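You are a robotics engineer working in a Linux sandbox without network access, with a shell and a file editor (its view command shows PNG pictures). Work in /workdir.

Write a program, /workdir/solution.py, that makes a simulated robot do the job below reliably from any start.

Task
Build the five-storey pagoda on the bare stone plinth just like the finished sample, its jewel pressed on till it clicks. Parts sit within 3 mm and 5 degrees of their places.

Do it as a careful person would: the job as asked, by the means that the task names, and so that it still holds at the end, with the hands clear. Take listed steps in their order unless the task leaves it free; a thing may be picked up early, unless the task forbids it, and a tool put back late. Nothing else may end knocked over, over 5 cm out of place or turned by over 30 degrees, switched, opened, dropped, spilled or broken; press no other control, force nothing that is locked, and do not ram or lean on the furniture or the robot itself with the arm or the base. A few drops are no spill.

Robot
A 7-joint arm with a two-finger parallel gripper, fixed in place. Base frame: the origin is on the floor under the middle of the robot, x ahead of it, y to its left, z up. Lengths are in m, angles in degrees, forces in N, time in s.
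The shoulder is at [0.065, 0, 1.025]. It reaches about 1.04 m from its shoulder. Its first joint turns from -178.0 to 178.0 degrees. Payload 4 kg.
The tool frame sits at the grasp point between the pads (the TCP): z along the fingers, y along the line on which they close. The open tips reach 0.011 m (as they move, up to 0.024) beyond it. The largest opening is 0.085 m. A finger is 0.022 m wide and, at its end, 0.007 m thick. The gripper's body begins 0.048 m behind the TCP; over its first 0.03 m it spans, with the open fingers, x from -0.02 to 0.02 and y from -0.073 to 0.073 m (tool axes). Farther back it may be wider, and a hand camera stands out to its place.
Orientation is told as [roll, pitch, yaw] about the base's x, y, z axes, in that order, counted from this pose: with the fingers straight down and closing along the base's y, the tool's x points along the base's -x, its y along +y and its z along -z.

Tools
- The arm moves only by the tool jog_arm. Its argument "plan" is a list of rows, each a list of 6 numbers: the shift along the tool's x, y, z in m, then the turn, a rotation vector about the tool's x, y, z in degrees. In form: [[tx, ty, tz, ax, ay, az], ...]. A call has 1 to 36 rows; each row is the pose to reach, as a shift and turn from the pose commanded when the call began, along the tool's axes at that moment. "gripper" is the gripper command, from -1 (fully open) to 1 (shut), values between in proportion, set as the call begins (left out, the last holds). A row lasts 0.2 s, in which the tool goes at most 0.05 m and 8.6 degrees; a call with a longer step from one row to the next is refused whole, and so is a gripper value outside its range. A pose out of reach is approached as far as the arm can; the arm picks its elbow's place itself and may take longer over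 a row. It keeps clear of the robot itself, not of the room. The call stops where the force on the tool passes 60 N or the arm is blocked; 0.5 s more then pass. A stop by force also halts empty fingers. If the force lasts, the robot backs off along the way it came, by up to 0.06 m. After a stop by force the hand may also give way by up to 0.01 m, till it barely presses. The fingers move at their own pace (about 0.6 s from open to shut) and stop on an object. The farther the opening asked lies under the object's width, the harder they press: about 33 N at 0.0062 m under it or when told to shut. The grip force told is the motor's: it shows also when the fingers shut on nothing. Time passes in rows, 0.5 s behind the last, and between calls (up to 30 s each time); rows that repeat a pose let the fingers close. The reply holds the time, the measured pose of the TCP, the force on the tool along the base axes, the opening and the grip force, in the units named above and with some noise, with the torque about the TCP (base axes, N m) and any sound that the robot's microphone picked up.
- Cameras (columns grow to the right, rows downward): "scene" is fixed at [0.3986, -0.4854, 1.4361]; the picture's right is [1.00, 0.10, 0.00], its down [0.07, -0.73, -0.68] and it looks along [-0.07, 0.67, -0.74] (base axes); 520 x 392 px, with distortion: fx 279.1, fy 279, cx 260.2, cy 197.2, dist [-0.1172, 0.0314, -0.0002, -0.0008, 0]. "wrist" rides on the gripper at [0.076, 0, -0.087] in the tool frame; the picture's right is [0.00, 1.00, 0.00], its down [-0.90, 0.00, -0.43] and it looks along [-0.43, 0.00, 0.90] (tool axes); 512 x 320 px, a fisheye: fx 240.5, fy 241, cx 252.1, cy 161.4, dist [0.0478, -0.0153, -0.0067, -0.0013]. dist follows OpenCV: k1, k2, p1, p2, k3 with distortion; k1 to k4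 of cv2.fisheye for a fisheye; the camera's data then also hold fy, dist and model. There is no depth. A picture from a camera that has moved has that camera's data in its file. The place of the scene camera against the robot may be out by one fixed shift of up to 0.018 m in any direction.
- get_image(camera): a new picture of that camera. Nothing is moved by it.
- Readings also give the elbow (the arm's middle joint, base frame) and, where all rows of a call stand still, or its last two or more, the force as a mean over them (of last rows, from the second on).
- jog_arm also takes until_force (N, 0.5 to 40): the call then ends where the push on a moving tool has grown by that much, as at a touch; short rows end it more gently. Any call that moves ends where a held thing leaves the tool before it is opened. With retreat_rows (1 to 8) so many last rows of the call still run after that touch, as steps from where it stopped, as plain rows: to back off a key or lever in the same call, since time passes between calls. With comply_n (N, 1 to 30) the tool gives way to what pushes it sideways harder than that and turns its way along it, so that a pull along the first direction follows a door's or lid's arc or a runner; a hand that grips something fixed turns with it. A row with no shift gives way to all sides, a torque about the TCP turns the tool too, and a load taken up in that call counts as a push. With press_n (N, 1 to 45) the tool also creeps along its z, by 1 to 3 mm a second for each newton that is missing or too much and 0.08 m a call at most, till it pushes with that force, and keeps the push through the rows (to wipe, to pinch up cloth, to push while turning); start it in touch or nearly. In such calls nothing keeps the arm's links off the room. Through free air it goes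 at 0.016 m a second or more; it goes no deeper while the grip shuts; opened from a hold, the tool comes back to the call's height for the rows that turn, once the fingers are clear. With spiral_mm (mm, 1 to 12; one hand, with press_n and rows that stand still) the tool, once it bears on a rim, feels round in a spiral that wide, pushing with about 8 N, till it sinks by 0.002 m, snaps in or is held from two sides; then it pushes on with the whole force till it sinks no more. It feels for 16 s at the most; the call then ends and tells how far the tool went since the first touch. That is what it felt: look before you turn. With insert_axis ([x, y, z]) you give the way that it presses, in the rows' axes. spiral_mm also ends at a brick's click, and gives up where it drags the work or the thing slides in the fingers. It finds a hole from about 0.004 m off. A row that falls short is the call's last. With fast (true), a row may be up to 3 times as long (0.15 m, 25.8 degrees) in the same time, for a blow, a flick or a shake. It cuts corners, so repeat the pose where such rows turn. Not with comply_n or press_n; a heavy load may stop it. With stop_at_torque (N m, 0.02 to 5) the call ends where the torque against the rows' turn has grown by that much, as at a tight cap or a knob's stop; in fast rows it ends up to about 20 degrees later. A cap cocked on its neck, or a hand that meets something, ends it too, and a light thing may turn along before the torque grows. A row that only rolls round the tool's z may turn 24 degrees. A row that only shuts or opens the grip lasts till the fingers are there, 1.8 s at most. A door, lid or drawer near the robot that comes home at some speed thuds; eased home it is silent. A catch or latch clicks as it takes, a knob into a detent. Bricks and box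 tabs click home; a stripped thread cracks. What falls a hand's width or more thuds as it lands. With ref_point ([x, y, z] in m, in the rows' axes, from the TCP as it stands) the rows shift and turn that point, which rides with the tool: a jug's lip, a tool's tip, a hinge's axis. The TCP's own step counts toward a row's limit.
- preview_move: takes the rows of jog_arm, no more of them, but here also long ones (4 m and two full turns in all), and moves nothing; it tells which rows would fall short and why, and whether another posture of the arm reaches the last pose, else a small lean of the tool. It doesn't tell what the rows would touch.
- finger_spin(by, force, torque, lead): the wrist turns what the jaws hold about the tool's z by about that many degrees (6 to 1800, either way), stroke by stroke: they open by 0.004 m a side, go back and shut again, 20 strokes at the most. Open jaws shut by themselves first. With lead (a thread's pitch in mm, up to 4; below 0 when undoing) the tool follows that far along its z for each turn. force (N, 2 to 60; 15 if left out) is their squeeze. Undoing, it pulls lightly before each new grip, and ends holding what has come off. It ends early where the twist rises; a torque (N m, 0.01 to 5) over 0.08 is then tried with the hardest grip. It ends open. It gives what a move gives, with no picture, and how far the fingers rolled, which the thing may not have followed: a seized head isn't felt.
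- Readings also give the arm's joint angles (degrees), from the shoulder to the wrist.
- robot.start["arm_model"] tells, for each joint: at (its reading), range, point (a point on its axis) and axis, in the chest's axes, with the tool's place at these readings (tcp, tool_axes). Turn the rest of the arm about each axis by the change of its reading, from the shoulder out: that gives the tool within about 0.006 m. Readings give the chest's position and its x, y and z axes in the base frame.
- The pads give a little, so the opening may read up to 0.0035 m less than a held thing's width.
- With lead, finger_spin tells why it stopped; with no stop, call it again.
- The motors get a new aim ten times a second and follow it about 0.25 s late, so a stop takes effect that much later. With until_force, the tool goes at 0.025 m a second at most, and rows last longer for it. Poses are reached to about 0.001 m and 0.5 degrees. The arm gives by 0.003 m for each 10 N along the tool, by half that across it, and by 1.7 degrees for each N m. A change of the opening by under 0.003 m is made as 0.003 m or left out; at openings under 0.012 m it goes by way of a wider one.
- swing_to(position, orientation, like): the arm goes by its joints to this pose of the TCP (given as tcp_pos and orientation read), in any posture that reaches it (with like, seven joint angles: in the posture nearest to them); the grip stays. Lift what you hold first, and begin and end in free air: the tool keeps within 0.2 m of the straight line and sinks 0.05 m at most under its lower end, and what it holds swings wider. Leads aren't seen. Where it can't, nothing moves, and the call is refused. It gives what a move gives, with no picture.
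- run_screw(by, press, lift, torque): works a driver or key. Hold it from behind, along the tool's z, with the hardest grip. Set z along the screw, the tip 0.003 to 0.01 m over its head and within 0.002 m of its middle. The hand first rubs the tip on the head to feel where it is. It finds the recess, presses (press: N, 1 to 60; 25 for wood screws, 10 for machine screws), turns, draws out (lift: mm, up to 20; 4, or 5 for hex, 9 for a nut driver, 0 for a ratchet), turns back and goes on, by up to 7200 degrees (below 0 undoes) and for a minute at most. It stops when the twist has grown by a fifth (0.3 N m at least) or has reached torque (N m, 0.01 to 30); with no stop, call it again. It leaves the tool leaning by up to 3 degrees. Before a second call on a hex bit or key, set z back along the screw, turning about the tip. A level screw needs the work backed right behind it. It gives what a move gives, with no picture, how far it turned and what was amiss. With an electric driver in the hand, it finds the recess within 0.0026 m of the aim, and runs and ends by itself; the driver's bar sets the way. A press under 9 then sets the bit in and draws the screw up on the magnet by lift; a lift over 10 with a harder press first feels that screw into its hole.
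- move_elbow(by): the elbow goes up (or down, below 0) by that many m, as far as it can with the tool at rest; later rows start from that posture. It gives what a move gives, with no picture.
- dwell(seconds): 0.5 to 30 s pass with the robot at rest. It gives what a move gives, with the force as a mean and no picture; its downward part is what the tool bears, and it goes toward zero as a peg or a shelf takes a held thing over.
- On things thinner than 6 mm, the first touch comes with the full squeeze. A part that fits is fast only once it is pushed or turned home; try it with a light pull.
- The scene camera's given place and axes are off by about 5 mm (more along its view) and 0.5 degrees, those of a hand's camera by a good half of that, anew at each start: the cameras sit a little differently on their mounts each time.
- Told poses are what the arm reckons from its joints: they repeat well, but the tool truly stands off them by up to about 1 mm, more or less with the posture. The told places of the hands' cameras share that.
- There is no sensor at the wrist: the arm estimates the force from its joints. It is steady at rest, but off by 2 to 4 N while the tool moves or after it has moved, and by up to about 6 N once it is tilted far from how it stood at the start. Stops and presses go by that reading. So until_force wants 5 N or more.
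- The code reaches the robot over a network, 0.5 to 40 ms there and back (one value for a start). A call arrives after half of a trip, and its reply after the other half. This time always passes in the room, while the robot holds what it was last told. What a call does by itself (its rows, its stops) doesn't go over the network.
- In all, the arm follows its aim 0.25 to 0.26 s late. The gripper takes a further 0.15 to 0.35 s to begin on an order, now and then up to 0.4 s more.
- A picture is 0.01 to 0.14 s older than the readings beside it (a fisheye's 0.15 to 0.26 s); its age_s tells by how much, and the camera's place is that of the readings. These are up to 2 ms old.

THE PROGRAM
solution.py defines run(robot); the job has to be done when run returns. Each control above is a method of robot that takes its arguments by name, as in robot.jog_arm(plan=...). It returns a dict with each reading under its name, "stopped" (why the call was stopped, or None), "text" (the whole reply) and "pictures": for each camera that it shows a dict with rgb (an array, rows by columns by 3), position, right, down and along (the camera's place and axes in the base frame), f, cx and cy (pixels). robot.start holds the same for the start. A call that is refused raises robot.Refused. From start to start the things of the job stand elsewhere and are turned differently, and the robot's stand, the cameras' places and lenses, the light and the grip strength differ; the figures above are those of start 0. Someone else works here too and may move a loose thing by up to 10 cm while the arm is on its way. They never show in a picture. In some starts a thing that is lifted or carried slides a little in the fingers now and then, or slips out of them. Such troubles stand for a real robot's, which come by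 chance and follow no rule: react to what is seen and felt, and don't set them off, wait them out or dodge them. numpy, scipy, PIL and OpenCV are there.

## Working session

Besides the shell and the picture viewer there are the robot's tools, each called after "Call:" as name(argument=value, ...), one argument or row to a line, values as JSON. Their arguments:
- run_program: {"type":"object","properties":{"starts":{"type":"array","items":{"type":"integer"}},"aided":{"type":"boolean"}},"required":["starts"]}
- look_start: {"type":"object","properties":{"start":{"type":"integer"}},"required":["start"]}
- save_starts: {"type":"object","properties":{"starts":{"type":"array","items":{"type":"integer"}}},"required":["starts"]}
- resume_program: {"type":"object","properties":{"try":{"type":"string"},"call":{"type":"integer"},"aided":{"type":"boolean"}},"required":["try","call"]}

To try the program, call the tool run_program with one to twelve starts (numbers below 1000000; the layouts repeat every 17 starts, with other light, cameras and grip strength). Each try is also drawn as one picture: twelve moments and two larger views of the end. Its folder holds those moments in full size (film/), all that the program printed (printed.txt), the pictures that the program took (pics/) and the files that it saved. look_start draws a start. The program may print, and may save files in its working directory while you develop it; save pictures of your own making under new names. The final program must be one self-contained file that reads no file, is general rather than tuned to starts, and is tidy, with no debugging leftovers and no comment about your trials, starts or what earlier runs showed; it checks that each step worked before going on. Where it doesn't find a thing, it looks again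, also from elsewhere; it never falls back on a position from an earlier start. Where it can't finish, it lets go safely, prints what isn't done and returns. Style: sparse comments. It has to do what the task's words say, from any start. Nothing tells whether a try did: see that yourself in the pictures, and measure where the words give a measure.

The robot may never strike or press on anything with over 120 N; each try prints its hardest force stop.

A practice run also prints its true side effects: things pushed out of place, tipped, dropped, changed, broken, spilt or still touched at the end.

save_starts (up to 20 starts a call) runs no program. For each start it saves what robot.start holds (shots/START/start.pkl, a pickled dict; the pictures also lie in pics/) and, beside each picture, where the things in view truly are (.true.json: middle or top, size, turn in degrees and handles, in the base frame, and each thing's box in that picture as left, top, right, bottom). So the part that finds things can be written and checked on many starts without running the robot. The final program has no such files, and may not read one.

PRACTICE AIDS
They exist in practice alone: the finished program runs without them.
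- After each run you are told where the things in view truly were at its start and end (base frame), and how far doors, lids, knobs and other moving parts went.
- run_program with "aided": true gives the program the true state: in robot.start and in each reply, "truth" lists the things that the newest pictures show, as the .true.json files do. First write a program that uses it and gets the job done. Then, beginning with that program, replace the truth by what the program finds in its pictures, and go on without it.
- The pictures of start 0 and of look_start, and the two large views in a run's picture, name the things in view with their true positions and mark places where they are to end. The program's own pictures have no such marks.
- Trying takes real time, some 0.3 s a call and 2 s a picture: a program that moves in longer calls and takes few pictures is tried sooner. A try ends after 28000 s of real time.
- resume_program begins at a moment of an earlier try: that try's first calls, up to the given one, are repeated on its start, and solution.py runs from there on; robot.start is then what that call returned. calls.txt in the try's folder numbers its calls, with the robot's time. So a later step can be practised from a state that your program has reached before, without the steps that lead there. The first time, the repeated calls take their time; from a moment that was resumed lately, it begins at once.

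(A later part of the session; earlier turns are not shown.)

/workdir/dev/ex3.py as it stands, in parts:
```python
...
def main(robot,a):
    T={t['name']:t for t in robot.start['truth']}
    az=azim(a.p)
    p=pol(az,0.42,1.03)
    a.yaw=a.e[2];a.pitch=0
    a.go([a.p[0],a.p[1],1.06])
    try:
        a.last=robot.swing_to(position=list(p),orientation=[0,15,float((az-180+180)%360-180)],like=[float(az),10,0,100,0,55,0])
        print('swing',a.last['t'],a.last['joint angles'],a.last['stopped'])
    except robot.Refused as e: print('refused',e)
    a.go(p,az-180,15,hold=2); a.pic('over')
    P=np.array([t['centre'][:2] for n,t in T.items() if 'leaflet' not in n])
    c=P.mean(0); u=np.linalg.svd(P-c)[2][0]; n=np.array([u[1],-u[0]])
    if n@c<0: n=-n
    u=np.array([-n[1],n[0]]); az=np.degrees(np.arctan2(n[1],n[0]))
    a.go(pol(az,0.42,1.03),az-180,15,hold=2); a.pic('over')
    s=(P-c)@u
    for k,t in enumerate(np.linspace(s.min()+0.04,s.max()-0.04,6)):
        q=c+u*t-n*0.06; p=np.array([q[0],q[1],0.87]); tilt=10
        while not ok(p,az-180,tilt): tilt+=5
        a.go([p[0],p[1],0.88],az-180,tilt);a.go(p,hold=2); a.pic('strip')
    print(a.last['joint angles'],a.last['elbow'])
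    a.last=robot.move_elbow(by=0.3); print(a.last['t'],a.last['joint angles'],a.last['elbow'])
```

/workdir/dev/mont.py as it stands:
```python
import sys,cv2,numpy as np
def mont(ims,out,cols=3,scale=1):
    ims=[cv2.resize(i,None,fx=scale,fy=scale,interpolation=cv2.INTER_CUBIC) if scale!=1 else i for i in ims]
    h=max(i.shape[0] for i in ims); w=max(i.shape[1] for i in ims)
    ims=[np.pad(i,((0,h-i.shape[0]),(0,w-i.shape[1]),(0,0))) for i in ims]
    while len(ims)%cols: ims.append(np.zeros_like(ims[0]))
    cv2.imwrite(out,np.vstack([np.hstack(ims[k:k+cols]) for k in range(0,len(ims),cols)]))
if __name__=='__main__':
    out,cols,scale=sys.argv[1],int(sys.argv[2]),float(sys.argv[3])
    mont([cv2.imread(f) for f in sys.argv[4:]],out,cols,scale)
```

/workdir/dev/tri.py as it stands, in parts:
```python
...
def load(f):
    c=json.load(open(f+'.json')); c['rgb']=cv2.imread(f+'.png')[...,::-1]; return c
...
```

View /workdir/runs/006_start5/film.png

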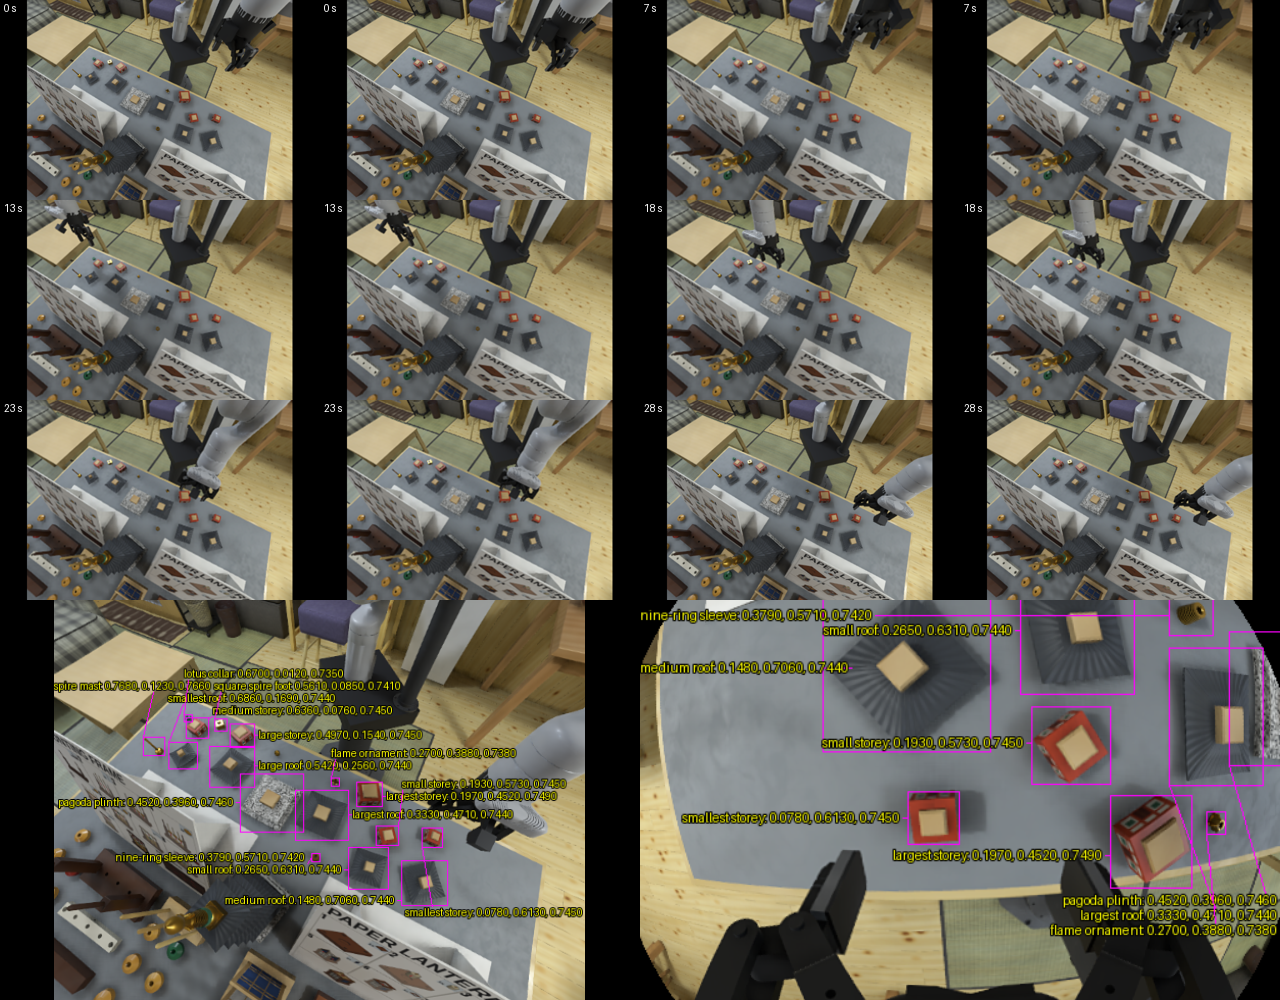

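View /workdir/pics/b.png

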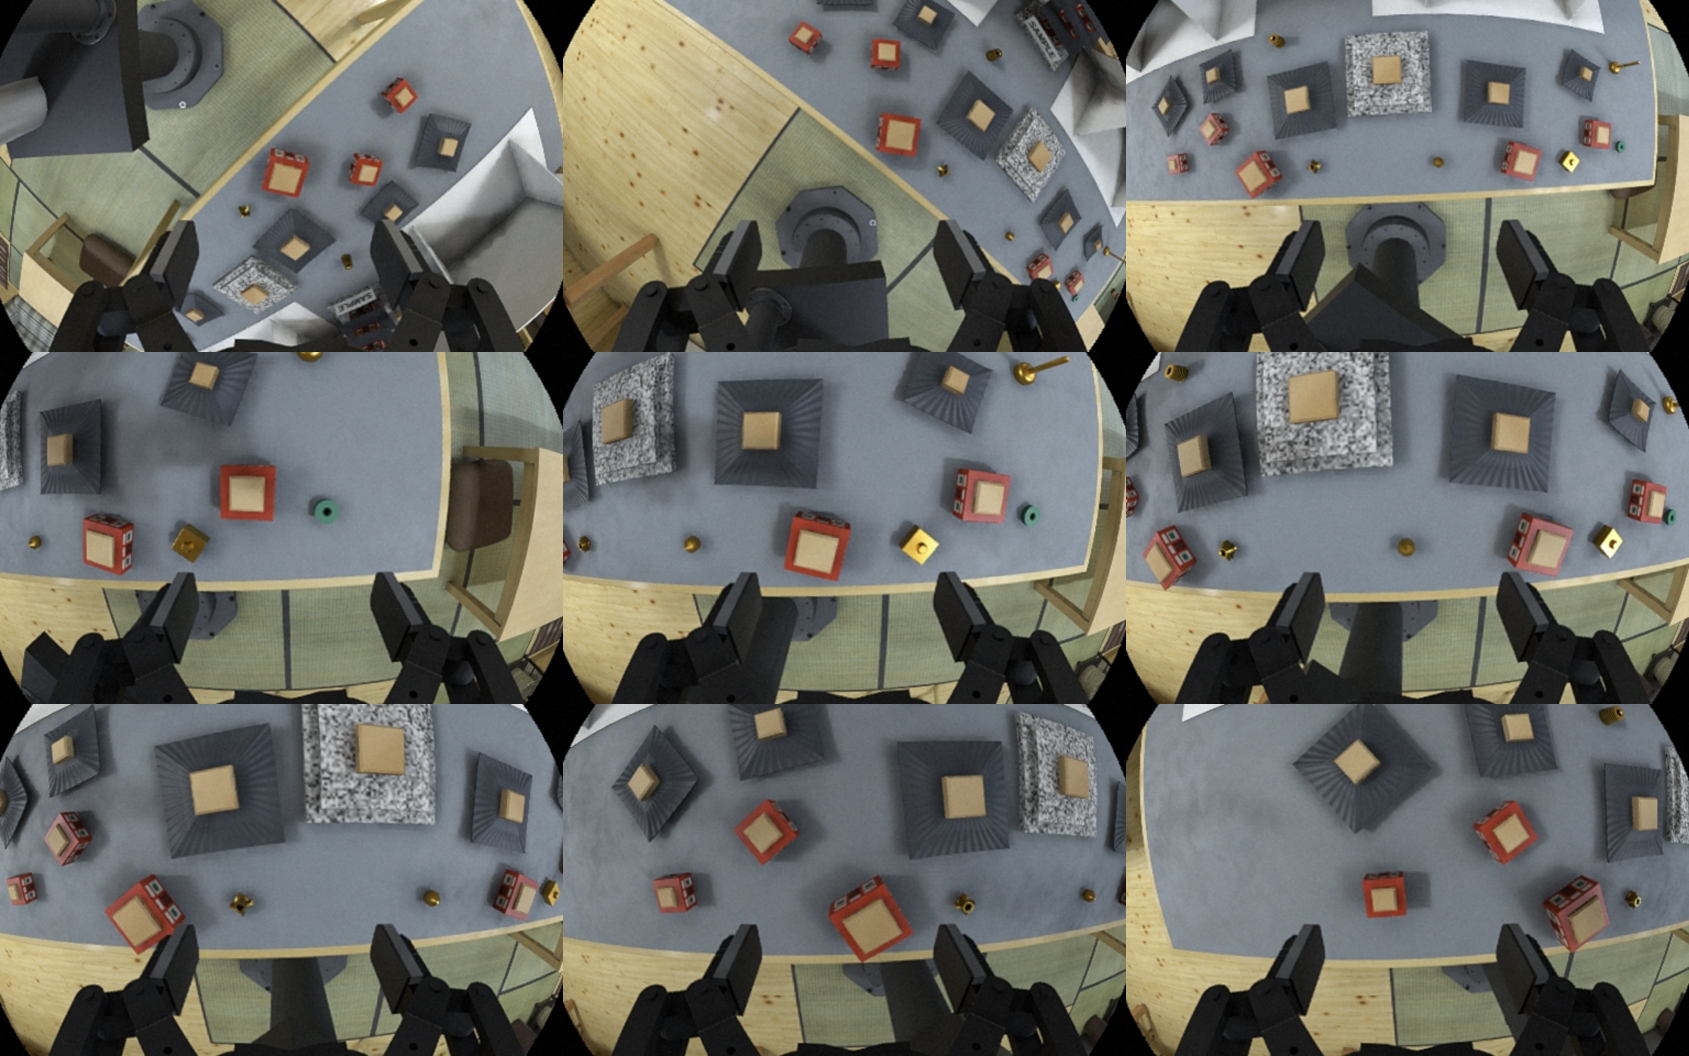

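```bash
cd /workdir; sed -i 's/az-180,15,hold=2/az-180,25,hold=2/g; s/orientation=\[0,15,/orientation=[0,25,/; s/0.42,1.03/0.45,1.05/g; s/q=c+u\*t-n\*0.06; p=np.array(\[q\[0\],q\[1\],0.87\]); tilt=10/q=c+u*t-n*0.04; p=np.array([q[0],q[1],0.88]); tilt=22/; s/s.max()-0.04,6/s.max()-0.04,5/' dev/ex3.py; sed -i '/print(a.last\[.joint angles.\],a.last/d; /move_elbow/d; /print(.swing/d' dev/ex3.py; cat dev/base0.py dev/ex3.py > solution.py; tail -22 solution.py
```

```text
    finally: a.save()
def pol(az,r,z): return np.array([0.062+r*np.cos(np.radians(az)),r*np.sin(np.radians(az)),z])
def main(robot,a):
    T={t['name']:t for t in robot.start['truth']}
    az=azim(a.p)
    p=pol(az,0.45,1.05)
    a.yaw=a.e[2];a.pitch=0
    a.go([a.p[0],a.p[1],1.06])
    try:
        a.last=robot.swing_to(position=list(p),orientation=[0,25,float((az-180+180)%360-180)],like=[float(az),10,0,100,0,55,0])
    except robot.Refused as e: print('refused',e)
    a.go(p,az-180,25,hold=2); a.pic('over')
    P=np.array([t['centre'][:2] for n,t in T.items() if 'leaflet' not in n])
    c=P.mean(0); u=np.linalg.svd(P-c)[2][0]; n=np.array([u[1],-u[0]])
    if n@c<0: n=-n
    u=np.array([-n[1],n[0]]); az=np.degrees(np.arctan2(n[1],n[0]))
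    a.go(pol(az,0.45,1.05),az-180,25,hold=2); a.pic('over')
    s=(P-c)@u
    for k,t in enumerate(np.linspace(s.min()+0.04,s.max()-0.04,5)):
        q=c+u*t-n*0.04; p=np.array([q[0],q[1],0.88]); tilt=22
        while not ok(p,az-180,tilt): tilt+=5
        a.go([p[0],p[1],0.88],az-180,tilt);a.go(p,hold=2); a.pic('strip')
```

Call:
run_program(
  starts=[0,1,2,3,4,5,6,7,8],
  aided=true,
)

```text
start 0: the program ran to its end; ended at 27 s after 21 calls; force stops 0; side effects: none; picture: runs/007_start0/film.png
truly, at the start (base frame, m): pagoda plinth middle [0.459, 0.412, 0.746], turned -58.0 degrees; largest storey middle [0.474, 0.602, 0.749], turned -63.0 degrees; largest roof middle [0.371, 0.534, 0.744], turned -44.0 degrees; large storey middle [0.594, 0.181, 0.745], turned 46.0 degrees; large roof middle [0.573, 0.311, 0.744], turned -30.0 degrees; medium storey middle [0.834, 0.079, 0.745], turned 104.0 degrees; medium roof middle [0.153, 0.74, 0.744], turned -70.0 degrees; small storey middle [0.264, 0.457, 0.745], turned 116.0 degrees; small roof middle [0.281, 0.649, 0.744], turned -176.0 degrees; smallest storey middle [0.229, 0.57, 0.745], turned -155.0 degrees; smallest roof middle [0.739, 0.192, 0.744], turned -87.0 degrees; square spire foot middle [0.795, 0.017, 0.741], turned 135.0 degrees; spire mast middle [0.696, 0.033, 0.766], turned 162.0 degrees; lotus collar middle [0.635, 0.077, 0.735], turned 115.0 degrees; nine-ring sleeve middle [0.379, 0.325, 0.742], turned -24.0 degrees; flame ornament middle [0.314, 0.398, 0.738], turned 43.0 degrees
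truly, at the end (base frame, m): pagoda plinth middle [0.459, 0.412, 0.746], turned -58.0 degrees; largest storey middle [0.474, 0.602, 0.749], turned -63.0 degrees; largest roof middle [0.371, 0.534, 0.744], turned -44.0 degrees; large storey middle [0.594, 0.181, 0.745], turned 46.0 degrees; large roof middle [0.573, 0.311, 0.744], turned -30.0 degrees; medium storey middle [0.834, 0.079, 0.745], turned 104.0 degrees; medium roof middle [0.153, 0.74, 0.744], turned -70.0 degrees; small storey middle [0.264, 0.457, 0.745], turned 116.0 degrees; small roof middle [0.281, 0.649, 0.744], turned -176.0 degrees; smallest storey middle [0.229, 0.57, 0.745], turned -155.0 degrees; smallest roof middle [0.739, 0.192, 0.744], turned -87.0 degrees; square spire foot middle [0.795, 0.017, 0.741], turned 135.0 degrees; spire mast middle [0.696, 0.033, 0.766], turned 162.0 degrees; lotus collar middle [0.635, 0.077, 0.735], turned 115.0 degrees; nine-ring sleeve middle [0.379, 0.325, 0.742], turned -24.0 degrees; flame ornament middle [0.314, 0.398, 0.738], turned 43.0 degrees
short [0.39526897 0.3023769  1.05      ] [0.3966 0.3045 1.0501] [64.6, 3.7, 24.6, 107.9, -3.6, 43.7, 4.2]

start 1: the program ran to its end; ended at 30 s after 21 calls; force stops 0; side effects: none; picture: runs/007_start1/film.png
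truly, at the start (base frame, m): pagoda plinth middle [0.507, 0.462, 0.746], turned -46.0 degrees; largest storey middle [0.371, 0.433, 0.749], turned -26.0 degrees; largest roof middle [0.411, 0.559, 0.744], turned -43.0 degrees; large storey middle [0.701, 0.306, 0.745], turned 158.0 degrees; large roof middle [0.794, 0.233, 0.744], turned -38.0 degrees; medium storey middle [0.594, 0.249, 0.745], turned -95.0 degrees; medium roof middle [0.198, 0.716, 0.744], turned -123.0 degrees; small storey middle [0.214, 0.563, 0.745], turned 99.0 degrees; small roof middle [0.28, 0.629, 0.744], turned -56.0 degrees; smallest storey middle [0.141, 0.642, 0.745], turned -17.0 degrees; smallest roof middle [0.887, 0.16, 0.744], turned -141.0 degrees; square spire foot middle [0.727, 0.159, 0.741], turned 123.0 degrees; spire mast middle [0.633, 0.332, 0.766], turned 100.0 degrees; lotus collar middle [0.457, 0.372, 0.735], turned 135.0 degrees; nine-ring sleeve middle [0.51, 0.29, 0.742], turned -102.0 degrees; flame ornament middle [0.27, 0.53, 0.738], turned 173.0 degrees
truly, at the end (base frame, m): pagoda plinth middle [0.507, 0.462, 0.746], turned -46.0 degrees; largest storey middle [0.371, 0.433, 0.749], turned -26.0 degrees; largest roof middle [0.411, 0.559, 0.744], turned -43.0 degrees; large storey middle [0.701, 0.306, 0.745], turned 158.0 degrees; large roof middle [0.794, 0.233, 0.744], turned -38.0 degrees; medium storey middle [0.594, 0.249, 0.745], turned -95.0 degrees; medium roof middle [0.198, 0.716, 0.744], turned -123.0 degrees; small storey middle [0.214, 0.563, 0.745], turned 99.0 degrees; small roof middle [0.28, 0.629, 0.744], turned -56.0 degrees; smallest storey middle [0.141, 0.642, 0.745], turned -17.0 degrees; smallest roof middle [0.887, 0.16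, 0.744], turned -141.0 degrees; square spire foot middle [0.727, 0.159, 0.741], turned 123.0 degrees; spire mast middle [0.633, 0.332, 0.766], turned 100.0 degrees; lotus collar middle [0.457, 0.372, 0.735], turned 135.0 degrees; nine-ring sleeve middle [0.51, 0.29, 0.742], turned -102.0 degrees; flame ornament middle [0.27, 0.53, 0.738], turned 173.0 degrees

start 2: the program ran to its end; ended at 31 s after 21 calls; force stops 0; side effects: none; picture: runs/007_start2/film.png
truly, at the start (base frame, m): pagoda plinth middle [0.465, 0.318, 0.746], turned -47.0 degrees; largest storey middle [0.243, 0.365, 0.749], turned -41.0 degrees; largest roof middle [0.382, 0.443, 0.744], turned -33.0 degrees; large storey middle [0.747, -0.071, 0.745], turned -38.0 degrees; large roof middle [0.566, 0.166, 0.744], turned -71.0 degrees; medium storey middle [0.674, -0.108, 0.745], turned -11.0 degrees; medium roof middle [0.145, 0.622, 0.744], turned 118.0 degrees; small storey middle [0.071, 0.508, 0.745], turned 130.0 degrees; small roof middle [0.264, 0.54, 0.744], turned -30.0 degrees; smallest storey middle [0.189, 0.473, 0.745], turned -12.0 degrees; smallest roof middle [0.753, 0.054, 0.744], turned 55.0 degrees; square spire foot middle [0.462, 0.113, 0.741], turned 156.0 degrees; spire mast middle [0.592, -0.036, 0.766], turned -90.0 degrees; lotus collar middle [0.393, 0.231, 0.735], turned -48.0 degrees; nine-ring sleeve middle [0.537, 0.031, 0.742], turned -159.0 degrees; flame ornament middle [0.305, 0.284, 0.738], turned -133.0 degrees
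truly, at the end (base frame, m): pagoda plinth middle [0.465, 0.318, 0.746], turned -47.0 degrees; largest storey middle [0.243, 0.365, 0.749], turned -41.0 degrees; largest roof middle [0.382, 0.443, 0.744], turned -33.0 degrees; large storey middle [0.747, -0.071, 0.745], turned -38.0 degrees; large roof middle [0.566, 0.166, 0.744], turned -71.0 degrees; medium storey middle [0.674, -0.108, 0.745], turned -11.0 degrees; medium roof middle [0.145, 0.622, 0.744], turned 118.0 degrees; small storey middle [0.071, 0.508, 0.745], turned 130.0 degrees; small roof middle [0.264, 0.54, 0.744], turned -30.0 degrees; smallest storey middle [0.189, 0.473, 0.745], turned -12.0 degrees; smallest roof middle [0.753, 0.054, 0.744], turned 55.0 degrees; square spire foot middle [0.462, 0.113, 0.741], turned 156.0 degrees; spire mast middle [0.592, -0.036, 0.766], turned -90.0 degrees; lotus collar middle [0.393, 0.231, 0.735], turned -48.0 degrees; nine-ring sleeve middle [0.537, 0.031, 0.742], turned -159.0 degrees; flame ornament middle [0.305, 0.284, 0.738], turned -133.0 degrees
short [ 0.66889364 -0.08726173  0.88      ] [ 0.6705 -0.0866  0.8822] [-11.2, 42.2, 11.0, 80.4, -34.3, 51.7, 81.1]

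start 3: the program ran to its end; ended at 29 s after 21 calls; force stops 0; side effects: none; picture: runs/007_start3/film.png
truly, at the start (base frame, m): pagoda plinth middle [0.556, -0.044, 0.746], turned -93.0 degrees; largest storey middle [0.481, 0.109, 0.749], turned -106.0 degrees; largest roof middle [0.633, 0.102, 0.744], turned 5.0 degrees; large storey middle [0.446, -0.267, 0.745], turned 175.0 degrees; large roof middle [0.559, -0.186, 0.744], turned -175.0 degrees; medium storey middle [0.496, -0.501, 0.745], turned -96.0 degrees; medium roof middle [0.488, 0.465, 0.744], turned 26.0 degrees; small storey middle [0.41, -0.079, 0.745], turned -19.0 degrees; small roof middle [0.52, 0.253, 0.744], turned -57.0 degrees; smallest storey middle [0.396, 0.439, 0.745], turned 180.0 degrees; smallest roof middle [0.543, -0.326, 0.744], turned -47.0 degrees; square spire foot middle [0.419, -0.327, 0.741], turned 151.0 degrees; spire mast middle [0.436, -0.205, 0.766], turned -29.0 degrees; lotus collar middle [0.412, -0.147, 0.735], turned 149.0 degrees; nine-ring sleeve middle [0.384, -0.01, 0.742], turned -34.0 degrees; flame ornament middle [0.511, 0.338, 0.738], turned -49.0 degrees
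truly, at the end (base frame, m): pagoda plinth middle [0.556, -0.044, 0.746], turned -93.0 degrees; largest storey middle [0.481, 0.109, 0.749], turned -106.0 degrees; largest roof middle [0.633, 0.102, 0.744], turned 5.0 degrees; large storey middle [0.446, -0.267, 0.745], turned 175.0 degrees; large roof middle [0.559, -0.186, 0.744], turned -175.0 degrees; medium storey middle [0.496, -0.501, 0.745], turned -96.0 degrees; medium roof middle [0.488, 0.465, 0.744], turned 26.0 degrees; small storey middle [0.41, -0.079, 0.745], turned -19.0 degrees; small roof middle [0.52, 0.253, 0.744], turned -57.0 degrees; smallest storey middle [0.396, 0.439, 0.745], turned 180.0 degrees; smallest roof middle [0.543, -0.326, 0.744], turned -47.0 degrees; square spire foot middle [0.419, -0.327, 0.741], turned 151.0 degrees; spire mast middle [0.436, -0.205, 0.766], turned -29.0 degrees; lotus collar middle [0.412, -0.147, 0.735], turned 149.0 degrees; nine-ring sleeve middle [0.384, -0.01, 0.742], turned -34.0 degrees; flame ornament middle [0.511, 0.338, 0.738], turned -49.0 degrees
short [ 0.43638604 -0.46041917  0.88      ] [ 0.4364 -0.46    0.8828] [-54.2, 39.7, 10.8, 85.6, -35.5, 49.5, 83.6]
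short [ 0.43853674 -0.23896043  0.88      ] [ 0.439  -0.2377  0.8785] [-36.5, 22.3, 6.9, 119.9, -39.8, 26.7, 76.0]

start 4: the program ran to its end; ended at 31 s after 21 calls; force stops 0; side effects: none; picture: runs/007_start4/film.png
truly, at the start (base frame, m): pagoda plinth middle [0.488, 0.361, 0.746], turned -45.0 degrees; largest storey middle [0.299, 0.385, 0.749], turned 2.0 degrees; largest roof middle [0.364, 0.48, 0.744], turned -40.0 degrees; large storey middle [0.409, 0.251, 0.745], turned 53.0 degrees; large roof middle [0.595, 0.278, 0.744], turned -33.0 degrees; medium storey middle [0.746, 0.09, 0.745], turned -109.0 degrees; medium roof middle [0.098, 0.628, 0.744], turned 84.0 degrees; small storey middle [0.223, 0.474, 0.745], turned 101.0 degrees; small roof middle [0.281, 0.567, 0.744], turned 136.0 degrees; smallest storey middle [0.428, 0.554, 0.745], turned 163.0 degrees; smallest roof middle [0.598, 0.087, 0.744], turned -42.0 degrees; square spire foot middle [0.87, 0.026, 0.741], turned -115.0 degrees; spire mast middle [0.632, 0.152, 0.766], turned -85.0 degrees; lotus collar middle [0.661, 0.219, 0.735], turned 175.0 degrees; nine-ring sleeve middle [0.503, 0.173, 0.742], turned -44.0 degrees; flame ornament middle [0.161, 0.459, 0.738], turned 48.0 degrees
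truly, at the end (base frame, m): pagoda plinth middle [0.488, 0.361, 0.746], turned -45.0 degrees; largest storey middle [0.299, 0.385, 0.749], turned 2.0 degrees; largest roof middle [0.364, 0.48, 0.744], turned -40.0 degrees; large storey middle [0.409, 0.251, 0.745], turned 53.0 degrees; large roof middle [0.595, 0.278, 0.744], turned -33.0 degrees; medium storey middle [0.746, 0.09, 0.745], turned -109.0 degrees; medium roof middle [0.098, 0.628, 0.744], turned 84.0 degrees; small storey middle [0.223, 0.474, 0.745], turned 101.0 degrees; small roof middle [0.281, 0.567, 0.744], turned 136.0 degrees; smallest storey middle [0.428, 0.554, 0.745], turned 163.0 degrees; smallest roof middle [0.598, 0.087, 0.744], turned -42.0 degrees; square spire foot middle [0.87, 0.026, 0.741], turned -115.0 degrees; spire mast middle [0.632, 0.152, 0.766], turned -85.0 degrees; lotus collar middle [0.661, 0.219, 0.735], turned 175.0 degrees; nine-ring sleeve middle [0.503, 0.173, 0.742], turned -44.0 degrees; flame ornament middle [0.161, 0.459, 0.738], turned 48.0 degrees
short [ 0.78615735 -0.01003021  0.88      ] [ 0.7855 -0.0119  0.8803] [-0.8, 58.1, 22.8, 48.8, -41.7, 68.8, 74.2]

start 5: the program ran to its end; ended at 28 s after 21 calls; force stops 0; side effects: none; picture: runs/007_start5/film.png
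truly, at the start (base frame, m): pagoda plinth middle [0.452, 0.396, 0.746], turned -45.0 degrees; largest storey middle [0.197, 0.452, 0.749], turned 166.0 degrees; largest roof middle [0.333, 0.471, 0.744], turned 140.0 degrees; large storey middle [0.497, 0.154, 0.745], turned -61.0 degrees; large roof middle [0.542, 0.256, 0.744], turned 39.0 degrees; medium storey middle [0.636, 0.076, 0.745], turned -140.0 degrees; medium roof middle [0.148, 0.706, 0.744], turned -6.0 degrees; small storey middle [0.193, 0.573, 0.745], turned 81.0 degrees; small roof middle [0.265, 0.631, 0.744], turned 144.0 degrees; smallest storey middle [0.078, 0.613, 0.745], turned 137.0 degrees; smallest roof middle [0.686, 0.169, 0.744], turned -158.0 degrees; square spire foot middle [0.561, 0.085, 0.741], turned 7.0 degrees; spire mast middle [0.768, 0.123, 0.766], turned -6.0 degrees; lotus collar middle [0.67, 0.012, 0.735], turned 154.0 degrees; nine-ring sleeve middle [0.379, 0.571, 0.742], turned -122.0 degrees; flame ornament middle [0.27, 0.388, 0.738], turned -126.0 degrees
truly, at the end (base frame, m): pagoda plinth middle [0.452, 0.396, 0.746], turned -45.0 degrees; largest storey middle [0.197, 0.452, 0.749], turned 166.0 degrees; largest roof middle [0.333, 0.471, 0.744], turned 140.0 degrees; large storey middle [0.497, 0.154, 0.745], turned -61.0 degrees; large roof middle [0.542, 0.256, 0.744], turned 39.0 degrees; medium storey middle [0.636, 0.076, 0.745], turned -140.0 degrees; medium roof middle [0.148, 0.706, 0.744], turned -6.0 degrees; small storey middle [0.193, 0.573, 0.745], turned 81.0 degrees; small roof middle [0.265, 0.631, 0.744], turned 144.0 degrees; smallest storey middle [0.078, 0.613, 0.745], turned 137.0 degrees; smallest roof middle [0.686, 0.169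, 0.744], turned -158.0 degrees; square spire foot middle [0.561, 0.085, 0.741], turned 7.0 degrees; spire mast middle [0.768, 0.123, 0.766], turned -6.0 degrees; lotus collar middle [0.67, 0.012, 0.735], turned 154.0 degrees; nine-ring sleeve middle [0.379, 0.571, 0.742], turned -122.0 degrees; flame ornament middle [0.27, 0.388, 0.738], turned -126.0 degrees

start 6: the program ran to its end; ended at 29 s after 21 calls; force stops 0; side effects: none; picture: runs/007_start6/film.png
truly, at the start (base frame, m): pagoda plinth middle [0.534, 0.376, 0.746], turned -38.0 degrees; largest storey middle [0.289, 0.446, 0.749], turned 147.0 degrees; largest roof middle [0.422, 0.482, 0.744], turned -36.0 degrees; large storey middle [0.687, 0.058, 0.745], turned 165.0 degrees; large roof middle [0.658, 0.298, 0.744], turned -39.0 degrees; medium storey middle [0.553, 0.223, 0.745], turned 136.0 degrees; medium roof middle [0.117, 0.692, 0.744], turned 5.0 degrees; small storey middle [0.192, 0.517, 0.745], turned 51.0 degrees; small roof middle [0.322, 0.64, 0.744], turned 149.0 degrees; smallest storey middle [0.186, 0.62, 0.745], turned -129.0 degrees; smallest roof middle [0.713, 0.186, 0.744], turned -82.0 degrees; square spire foot middle [0.877, 0.088, 0.741], turned 65.0 degrees; spire mast middle [0.466, 0.255, 0.766], turned 153.0 degrees; lotus collar middle [0.446, 0.312, 0.735], turned -68.0 degrees; nine-ring sleeve middle [0.477, 0.554, 0.742], turned 74.0 degrees; flame ornament middle [0.248, 0.535, 0.738], turned 51.0 degrees
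truly, at the end (base frame, m): pagoda plinth middle [0.534, 0.376, 0.746], turned -38.0 degrees; largest storey middle [0.289, 0.446, 0.749], turned 147.0 degrees; largest roof middle [0.422, 0.482, 0.744], turned -36.0 degrees; large storey middle [0.687, 0.058, 0.745], turned 165.0 degrees; large roof middle [0.658, 0.298, 0.744], turned -39.0 degrees; medium storey middle [0.553, 0.223, 0.745], turned 136.0 degrees; medium roof middle [0.117, 0.692, 0.744], turned 5.0 degrees; small storey middle [0.192, 0.517, 0.745], turned 51.0 degrees; small roof middle [0.322, 0.64, 0.744], turned 149.0 degrees; smallest storey middle [0.186, 0.62, 0.745], turned -129.0 degrees; smallest roof middle [0.713, 0.186, 0.744], turned -82.0 degrees; square spire foot middle [0.877, 0.088, 0.741], turned 65.0 degrees; spire mast middle [0.466, 0.255, 0.766], turned 153.0 degrees; lotus collar middle [0.446, 0.312, 0.735], turned -68.0 degrees; nine-ring sleeve middle [0.477, 0.554, 0.742], turned 74.0 degrees; flame ornament middle [0.248, 0.535, 0.738], turned 51.0 degrees
short [0.77977894 0.04005475 0.88      ] [0.7817 0.0416 0.8803] [-8.9, 56.4, -12.4, 51.7, -8.2, 59.0, 54.9]
short [0.28511732 0.48694365 0.88      ] [0.287  0.4878 0.88  ] [81.8, 30.1, 17.3, 106.1, -1.7, 24.3, -19.3]

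start 7: the program ran to its end; ended at 27 s after 21 calls; force stops 0; side effects: none; picture: runs/007_start7/film.png
truly, at the start (base frame, m): pagoda plinth middle [0.559, 0.344, 0.746], turned -57.0 degrees; largest storey middle [0.353, 0.405, 0.749], turned 60.0 degrees; largest roof middle [0.454, 0.471, 0.744], turned -53.0 degrees; large storey middle [0.618, 0.081, 0.745], turned -135.0 degrees; large roof middle [0.692, 0.254, 0.744], turned -37.0 degrees; medium storey middle [0.719, 0.121, 0.745], turned -144.0 degrees; medium roof middle [0.195, 0.558, 0.744], turned 101.0 degrees; small storey middle [0.461, 0.251, 0.745], turned -157.0 degrees; small roof middle [0.339, 0.525, 0.744], turned 138.0 degrees; smallest storey middle [0.241, 0.655, 0.745], turned -131.0 degrees; smallest roof middle [0.776, 0.18, 0.744], turned 135.0 degrees; square spire foot middle [0.559, 0.116, 0.741], turned 20.0 degrees; spire mast middle [0.835, 0.143, 0.766], turned -8.0 degrees; lotus collar middle [0.419, 0.338, 0.735], turned 177.0 degrees; nine-ring sleeve middle [0.287, 0.382, 0.742], turned 100.0 degrees; flame ornament middle [0.547, 0.2, 0.738], turned 118.0 degrees
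truly, at the end (base frame, m): pagoda plinth middle [0.559, 0.344, 0.746], turned -57.0 degrees; largest storey middle [0.353, 0.405, 0.749], turned 60.0 degrees; largest roof middle [0.454, 0.471, 0.744], turned -53.0 degrees; large storey middle [0.618, 0.081, 0.745], turned -135.0 degrees; large roof middle [0.692, 0.254, 0.744], turned -37.0 degrees; medium storey middle [0.719, 0.121, 0.745], turned -144.0 degrees; medium roof middle [0.195, 0.558, 0.744], turned 101.0 degrees; small storey middle [0.461, 0.251, 0.745], turned -157.0 degrees; small roof middle [0.339, 0.525, 0.744], turned 138.0 degrees; smallest storey middle [0.241, 0.655, 0.745], turned -131.0 degrees; smallest roof middle [0.776, 0.18, 0.744], turned 135.0 degrees; square spire foot middle [0.559, 0.116, 0.741], turned 20.0 degrees; spire mast middle [0.835, 0.143, 0.766], turned -8.0 degrees; lotus collar middle [0.419, 0.338, 0.735], turned 177.0 degrees; nine-ring sleeve middle [0.287, 0.382, 0.742], turned 100.0 degrees; flame ornament middle [0.547, 0.2, 0.738], turned 118.0 degrees

start 8: the program ran to its end; ended at 33 s after 21 calls; force stops 0; side effects: none; picture: runs/007_start8/film.png
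truly, at the start (base frame, m): pagoda plinth middle [0.489, 0.299, 0.746], turned -45.0 degrees; largest storey middle [0.261, 0.348, 0.749], turned 47.0 degrees; largest roof middle [0.371, 0.401, 0.744], turned -135.0 degrees; large storey middle [0.647, -0.079, 0.745], turned -63.0 degrees; large roof middle [0.572, 0.168, 0.744], turned -24.0 degrees; medium storey middle [0.792, -0.103, 0.745], turned 55.0 degrees; medium roof middle [0.129, 0.588, 0.744], turned 101.0 degrees; small storey middle [0.378, 0.259, 0.745], turned -173.0 degrees; small roof middle [0.289, 0.522, 0.744], turned -48.0 degrees; smallest storey middle [0.214, 0.423, 0.745], turned 160.0 degrees; smallest roof middle [0.705, 0.097, 0.744], turned 8.0 degrees; square spire foot middle [0.798, 0.028, 0.741], turned -115.0 degrees; spire mast middle [0.654, 0.02, 0.766], turned -155.0 degrees; lotus collar middle [0.429, 0.131, 0.735], turned 130.0 degrees; nine-ring sleeve middle [0.592, 0.048, 0.742], turned -178.0 degrees; flame ornament middle [0.286, 0.262, 0.738], turned -161.0 degrees
truly, at the end (base frame, m): pagoda plinth middle [0.489, 0.299, 0.746], turned -45.0 degrees; largest storey middle [0.261, 0.348, 0.749], turned 47.0 degrees; largest roof middle [0.371, 0.401, 0.744], turned -135.0 degrees; large storey middle [0.647, -0.079, 0.745], turned -63.0 degrees; large roof middle [0.572, 0.168, 0.744], turned -24.0 degrees; medium storey middle [0.792, -0.103, 0.745], turned 55.0 degrees; medium roof middle [0.129, 0.588, 0.744], turned 101.0 degrees; small storey middle [0.378, 0.259, 0.745], turned -173.0 degrees; small roof middle [0.289, 0.522, 0.744], turned -48.0 degrees; smallest storey middle [0.214, 0.423, 0.745], turned 160.0 degrees; smallest roof middle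 [0.705, 0.097, 0.744], turned 8.0 degrees; square spire foot middle [0.798, 0.028, 0.741], turned -115.0 degrees; spire mast middle [0.654, 0.02, 0.766], turned -155.0 degrees; lotus collar middle [0.429, 0.131, 0.735], turned 130.0 degrees; nine-ring sleeve middle [0.592, 0.048, 0.742], turned -178.0 degrees; flame ornament middle [0.286, 0.262, 0.738], turned -161.0 degrees
short [ 0.7375216  -0.10129051  0.88      ] [ 0.7358 -0.1024  0.8807] [-12.7, 51.8, 10.3, 60.4, -31.3, 61.6, 77.1]
```

Call:
run_program(
  starts=[9,10,13,14,15,16],
  aided=true,
)

```text
start 9: the program ran to its end; ended at 28 s after 21 calls; force stops 0; side effects: none; picture: runs/008_start9/film.png
truly, at the start (base frame, m): pagoda plinth middle [0.525, 0.324, 0.746], turned 57.0 degrees; largest storey middle [0.236, 0.409, 0.749], turned 119.0 degrees; largest roof middle [0.407, 0.428, 0.744], turned -46.0 degrees; large storey middle [0.769, -0.079, 0.745], turned 131.0 degrees; large roof middle [0.588, 0.18, 0.744], turned -57.0 degrees; medium storey middle [0.768, 0.095, 0.745], turned -46.0 degrees; medium roof middle [0.2, 0.591, 0.744], turned -78.0 degrees; small storey middle [0.505, 0.47, 0.745], turned -15.0 degrees; small roof middle [0.294, 0.498, 0.744], turned -140.0 degrees; smallest storey middle [0.075, 0.547, 0.745], turned 139.0 degrees; smallest roof middle [0.73, -0.01, 0.744], turned 133.0 degrees; square spire foot middle [0.712, 0.164, 0.741], turned 161.0 degrees; spire mast middle [0.569, 0.07, 0.766], turned -47.0 degrees; lotus collar middle [0.456, 0.184, 0.735], turned -141.0 degrees; nine-ring sleeve middle [0.505, 0.116, 0.742], turned 85.0 degrees; flame ornament middle [0.442, 0.264, 0.738], turned -135.0 degrees
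truly, at the end (base frame, m): pagoda plinth middle [0.525, 0.324, 0.746], turned 57.0 degrees; largest storey middle [0.236, 0.409, 0.749], turned 119.0 degrees; largest roof middle [0.407, 0.428, 0.744], turned -46.0 degrees; large storey middle [0.769, -0.079, 0.745], turned 131.0 degrees; large roof middle [0.588, 0.18, 0.744], turned -57.0 degrees; medium storey middle [0.768, 0.095, 0.745], turned -46.0 degrees; medium roof middle [0.2, 0.591, 0.744], turned -78.0 degrees; small storey middle [0.505, 0.47, 0.745], turned -15.0 degrees; small roof middle [0.294, 0.498, 0.744], turned -140.0 degrees; smallest storey middle [0.075, 0.547, 0.745], turned 139.0 degrees; smallest roof middle [0.73, -0.01, 0.744], turned 133.0 degrees; square spire foot middle [0.712, 0.164, 0.741], turned 161.0 degrees; spire mast middle [0.569, 0.07, 0.766], turned -47.0 degrees; lotus collar middle [0.456, 0.184, 0.735], turned -141.0 degrees; nine-ring sleeve middle [0.505, 0.116, 0.742], turned 85.0 degrees; flame ornament middle [0.442, 0.264, 0.738], turned -135.0 degrees

start 10: the program ran to its end; ended at 32 s after 21 calls; force stops 0; side effects: none; picture: runs/008_start10/film.png
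truly, at the start (base frame, m): pagoda plinth middle [0.386, 0.313, 0.746], turned -47.0 degrees; largest storey middle [0.12, 0.466, 0.749], turned 6.0 degrees; largest roof middle [0.321, 0.458, 0.744], turned -49.0 degrees; large storey middle [0.504, 0.053, 0.745], turned -50.0 degrees; large roof middle [0.498, 0.229, 0.744], turned -42.0 degrees; medium storey middle [0.552, -0.034, 0.745], turned 39.0 degrees; medium roof middle [0.09, 0.605, 0.744], turned -89.0 degrees; small storey middle [-0.027, 0.633, 0.745], turned -29.0 degrees; small roof middle [0.19, 0.536, 0.744], turned 38.0 degrees; smallest storey middle [0.037, 0.503, 0.745], turned 130.0 degrees; smallest roof middle [0.705, -0.033, 0.744], turned 153.0 degrees; square spire foot middle [0.615, 0.147, 0.741], turned 166.0 degrees; spire mast middle [0.55, 0.098, 0.766], turned -162.0 degrees; lotus collar middle [0.313, 0.199, 0.735], turned 169.0 degrees; nine-ring sleeve middle [0.231, 0.258, 0.742], turned -94.0 degrees; flame ornament middle [0.281, 0.248, 0.738], turned -122.0 degrees
truly, at the end (base frame, m): pagoda plinth middle [0.386, 0.313, 0.746], turned -47.0 degrees; largest storey middle [0.12, 0.466, 0.749], turned 6.0 degrees; largest roof middle [0.321, 0.458, 0.744], turned -49.0 degrees; large storey middle [0.504, 0.053, 0.745], turned -50.0 degrees; large roof middle [0.498, 0.229, 0.744], turned -42.0 degrees; medium storey middle [0.552, -0.034, 0.745], turned 39.0 degrees; medium roof middle [0.09, 0.605, 0.744], turned -89.0 degrees; small storey middle [-0.027, 0.633, 0.745], turned -29.0 degrees; small roof middle [0.19, 0.536, 0.744], turned 38.0 degrees; smallest storey middle [0.037, 0.503, 0.745], turned 130.0 degrees; smallest roof middle [0.705, -0.033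, 0.744], turned 153.0 degrees; square spire foot middle [0.615, 0.147, 0.741], turned 166.0 degrees; spire mast middle [0.55, 0.098, 0.766], turned -162.0 degrees; lotus collar middle [0.313, 0.199, 0.735], turned 169.0 degrees; nine-ring sleeve middle [0.231, 0.258, 0.742], turned -94.0 degrees; flame ornament middle [0.281, 0.248, 0.738], turned -122.0 degrees
short [0.37923334 0.31915984 1.05      ] [0.3775 0.3188 1.0483] [18.8, 5.3, -28.5, 106.8, 4.8, 44.1, -4.0]
short [ 0.62745391 -0.05427645  0.88      ] [ 0.6288 -0.0534  0.8784] [-27.1, 39.5, -18.3, 89.4, -11.4, 41.8, 66.9]

start 13: the program ran to its end; ended at 27 s after 21 calls; force stops 0; side effects: none; picture: runs/008_start13/film.png
truly, at the start (base frame, m): pagoda plinth middle [0.526, 0.221, 0.746], turned 135.0 degrees; largest storey middle [0.374, 0.356, 0.749], turned -134.0 degrees; largest roof middle [0.472, 0.426, 0.744], turned -39.0 degrees; large storey middle [0.678, 0.046, 0.745], turned -111.0 degrees; large roof middle [0.739, 0.209, 0.744], turned 48.0 degrees; medium storey middle [0.847, -0.118, 0.745], turned 0.0 degrees; medium roof middle [0.285, 0.578, 0.744], turned 137.0 degrees; small storey middle [0.336, 0.487, 0.745], turned 45.0 degrees; small roof middle [0.397, 0.534, 0.744], turned -48.0 degrees; smallest storey middle [0.23, 0.485, 0.745], turned -100.0 degrees; smallest roof middle [0.662, 0.298, 0.744], turned -49.0 degrees; square spire foot middle [0.588, 0.13, 0.741], turned -112.0 degrees; spire mast middle [0.931, 0.063, 0.766], turned 102.0 degrees; lotus collar middle [0.758, -0.062, 0.735], turned 143.0 degrees; nine-ring sleeve middle [0.763, 0.068, 0.742], turned 9.0 degrees; flame ornament middle [0.585, 0.34, 0.738], turned -161.0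 degrees
truly, at the end (base frame, m): pagoda plinth middle [0.526, 0.221, 0.746], turned 135.0 degrees; largest storey middle [0.374, 0.356, 0.749], turned -134.0 degrees; largest roof middle [0.472, 0.426, 0.744], turned -39.0 degrees; large storey middle [0.678, 0.046, 0.745], turned -111.0 degrees; large roof middle [0.739, 0.209, 0.744], turned 48.0 degrees; medium storey middle [0.847, -0.118, 0.745], turned 0.0 degrees; medium roof middle [0.285, 0.578, 0.744], turned 137.0 degrees; small storey middle [0.336, 0.487, 0.745], turned 45.0 degrees; small roof middle [0.397, 0.534, 0.744], turned -48.0 degrees; smallest storey middle [0.23, 0.485, 0.745], turned -100.0 degrees; smallest roof middle [0.662, 0.298, 0.744], turned -49.0 degrees; square spire foot middle [0.588, 0.13, 0.741], turned -112.0 degrees; spire mast middle [0.931, 0.063, 0.766], turned 102.0 degrees; lotus collar middle [0.758, -0.062, 0.735], turned 143.0 degrees; nine-ring sleeve middle [0.763, 0.068, 0.742], turned 9.0 degrees; flame ornament middle [0.585, 0.34, 0.738], turned -161.0 degrees
short [ 0.833471   -0.07556101  0.88      ] [ 0.832  -0.0775  0.8817] [-11.7, 68.5, 7.0, 23.3, -25.3, 77.1, 60.5]

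start 14: the program ran to its end; ended at 29 s after 21 calls; force stops 0; side effects: none; picture: runs/008_start14/film.png
truly, at the start (base frame, m): pagoda plinth middle [0.529, 0.344, 0.746], turned -51.0 degrees; largest storey middle [0.372, 0.365, 0.749], turned -151.0 degrees; largest roof middle [0.442, 0.463, 0.744], turned -44.0 degrees; large storey middle [0.598, 0.12, 0.745], turned -72.0 degrees; large roof middle [0.646, 0.247, 0.744], turned -111.0 degrees; medium storey middle [0.872, 0.101, 0.745], turned 139.0 degrees; medium roof middle [0.283, 0.653, 0.744], turned 166.0 degrees; small storey middle [0.208, 0.713, 0.745], turned -135.0 degrees; small roof middle [0.37, 0.561, 0.744], turned -43.0 degrees; smallest storey middle [0.262, 0.441, 0.745], turned -63.0 degrees; smallest roof middle [0.839, -0.042, 0.744], turned 58.0 degrees; square spire foot middle [0.489, 0.214, 0.741], turned 98.0 degrees; spire mast middle [0.739, -0.032, 0.766], turned 102.0 degrees; lotus collar middle [0.684, 0.126, 0.735], turned 122.0 degrees; nine-ring sleeve middle [0.728, 0.11, 0.742], turned 173.0 degrees; flame ornament middle [0.22, 0.511, 0.738], turned -10.0 degrees
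truly, at the end (base frame, m): pagoda plinth middle [0.529, 0.344, 0.746], turned -51.0 degrees; largest storey middle [0.372, 0.365, 0.749], turned -151.0 degrees; largest roof middle [0.442, 0.463, 0.744], turned -44.0 degrees; large storey middle [0.598, 0.12, 0.745], turned -72.0 degrees; large roof middle [0.646, 0.247, 0.744], turned -111.0 degrees; medium storey middle [0.872, 0.101, 0.745], turned 139.0 degrees; medium roof middle [0.283, 0.653, 0.744], turned 166.0 degrees; small storey middle [0.208, 0.713, 0.745], turned -135.0 degrees; small roof middle [0.37, 0.561, 0.744], turned -43.0 degrees; smallest storey middle [0.262, 0.441, 0.745], turned -63.0 degrees; smallest roof middle [0.839, -0.042, 0.744], turned 58.0 degrees; square spire foot middle [0.489, 0.214, 0.741], turned 98.0 degrees; spire mast middle [0.739, -0.032, 0.766], turned 102.0 degrees; lotus collar middle [0.684, 0.126, 0.735], turned 122.0 degrees; nine-ring sleeve middle [0.728, 0.11, 0.742], turned 173.0 degrees; spire jewel middle [0.321, 0.514, 0.739], turned 96.0 degrees

start 15: the program ran to its end; ended at 33 s after 21 calls; force stops 0; side effects: none; picture: runs/008_start15/film.png
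truly, at the start (base frame, m): pagoda plinth middle [0.443, 0.252, 0.746], turned -61.0 degrees; largest storey middle [0.238, 0.285, 0.749], turned 131.0 degrees; largest roof middle [0.336, 0.357, 0.744], turned -44.0 degrees; large storey middle [0.696, -0.194, 0.745], turned 158.0 degrees; large roof middle [0.566, 0.154, 0.744], turned -68.0 degrees; medium storey middle [0.608, -0.034, 0.745], turned 127.0 degrees; medium roof middle [0.11, 0.581, 0.744], turned 65.0 degrees; small storey middle [0.155, 0.368, 0.745], turned 107.0 degrees; small roof middle [0.24, 0.426, 0.744], turned 31.0 degrees; smallest storey middle [0.125, 0.437, 0.745], turned 0.0 degrees; smallest roof middle [0.69, 0.05, 0.744], turned -47.0 degrees; square spire foot middle [0.481, 0.029, 0.741], turned 99.0 degrees; spire mast middle [0.798, -0.072, 0.766], turned 47.0 degrees; lotus collar middle [0.395, 0.103, 0.735], turned -11.0 degrees; nine-ring sleeve middle [0.538, -0.057, 0.742], turned 171.0 degrees; flame ornament middle [0.15, 0.296, 0.738], turned 46.0 degrees
truly, at the end (base frame, m): pagoda plinth middle [0.443, 0.252, 0.746], turned -61.0 degrees; largest storey middle [0.238, 0.285, 0.749], turned 131.0 degrees; largest roof middle [0.336, 0.357, 0.744], turned -44.0 degrees; large storey middle [0.696, -0.194, 0.745], turned 158.0 degrees; large roof middle [0.566, 0.154, 0.744], turned -68.0 degrees; medium storey middle [0.608, -0.034, 0.745], turned 127.0 degrees; medium roof middle [0.11, 0.581, 0.744], turned 65.0 degrees; small storey middle [0.155, 0.368, 0.745], turned 107.0 degrees; small roof middle [0.24, 0.426, 0.744], turned 31.0 degrees; smallest storey middle [0.125, 0.437, 0.745], turned 0.0 degrees; smallest roof middle [0.69, 0.05, 0.744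], turned -47.0 degrees; square spire foot middle [0.481, 0.029, 0.741], turned 99.0 degrees; spire mast middle [0.798, -0.072, 0.766], turned 47.0 degrees; lotus collar middle [0.395, 0.103, 0.735], turned -11.0 degrees; nine-ring sleeve middle [0.538, -0.057, 0.742], turned 171.0 degrees; flame ornament middle [0.15, 0.296, 0.738], turned 46.0 degrees
short [ 0.69003133 -0.14288933  0.88      ] [ 0.6887 -0.1442  0.8808] [-13.9, 48.2, 17.5, 69.1, -38.5, 62.0, 88.4]

start 16: the program ran to its end; ended at 30 s after 21 calls; force stops 0; side effects: none; picture: runs/008_start16/film.png
truly, at the start (base frame, m): pagoda plinth middle [0.52, 0.327, 0.746], turned -43.0 degrees; largest storey middle [0.309, 0.347, 0.749], turned -170.0 degrees; largest roof middle [0.422, 0.426, 0.744], turned -42.0 degrees; large storey middle [0.575, 0.127, 0.745], turned 31.0 degrees; large roof middle [0.635, 0.23, 0.744], turned -111.0 degrees; medium storey middle [0.792, 0.052, 0.745], turned 128.0 degrees; medium roof middle [0.149, 0.691, 0.744], turned 134.0 degrees; small storey middle [0.268, 0.452, 0.745], turned 53.0 degrees; small roof middle [0.33, 0.518, 0.744], turned -159.0 degrees; smallest storey middle [0.173, 0.574, 0.745], turned -110.0 degrees; smallest roof middle [0.722, 0.128, 0.744], turned -2.0 degrees; square spire foot middle [0.774, -0.102, 0.741], turned -22.0 degrees; spire mast middle [0.806, -0.029, 0.766], turned -139.0 degrees; lotus collar middle [0.601, 0.029, 0.735], turned -156.0 degrees; nine-ring sleeve middle [0.408, 0.242, 0.742], turned -73.0 degrees; flame ornament middle [0.133, 0.532, 0.738], turned -3.0 degrees
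truly, at the end (base frame, m): pagoda plinth middle [0.52, 0.327, 0.746], turned -43.0 degrees; largest storey middle [0.309, 0.347, 0.749], turned -170.0 degrees; largest roof middle [0.422, 0.426, 0.744], turned -42.0 degrees; large storey middle [0.575, 0.127, 0.745], turned 31.0 degrees; large roof middle [0.635, 0.23, 0.744], turned -111.0 degrees; medium storey middle [0.792, 0.052, 0.745], turned 128.0 degrees; medium roof middle [0.149, 0.691, 0.744], turned 134.0 degrees; small storey middle [0.268, 0.452, 0.745], turned 53.0 degrees; small roof middle [0.33, 0.518, 0.744], turned -159.0 degrees; smallest storey middle [0.173, 0.574, 0.745], turned -110.0 degrees; smallest roof middle [0.722, 0.128, 0.744], turned -2.0 degrees; square spire foot middle [0.774, -0.102, 0.741], turned -22.0 degrees; spire mast middle [0.806, -0.029, 0.766], turned -139.0 degrees; nine-ring sleeve middle [0.408, 0.242, 0.742], turned -73.0 degrees; flame ornament middle [0.133, 0.532, 0.738], turned -3.0 degrees; spire jewel middle [0.367, 0.281, 0.739], turned 23.0 degrees
short [0.38148727 0.31690359 1.05      ] [0.3828 0.3181 1.0489] [25.3, 5.0, -21.0, 106.8, 4.0, 43.7, -3.6]
short [ 0.76024724 -0.05930127  0.88      ] [ 0.7604 -0.0595  0.8777] [-19.3, 55.3, -15.3, 55.2, -7.1, 58.8, 59.8]
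```

```bash
cd /workdir; python3 - <<'E'
import glob,cv2,sys,pickle
sys.path.insert(0,'dev')
from mont import mont
ims=[]
for f in sorted(glob.glob('runs/00[78]_start*/log.pkl')):
    L=pickle.load(open(f,'rb')); im=L[1][1]['pictures']['wrist']['rgb'][:240,:,::-1].copy(); cv2.putText(im,f.split('/')[1],(10,230),0,0.6,(255,0,255),2); ims.append(im)
mont(ims,'pics/a.png',3,1.1)
E
```

```text
(no output)
```

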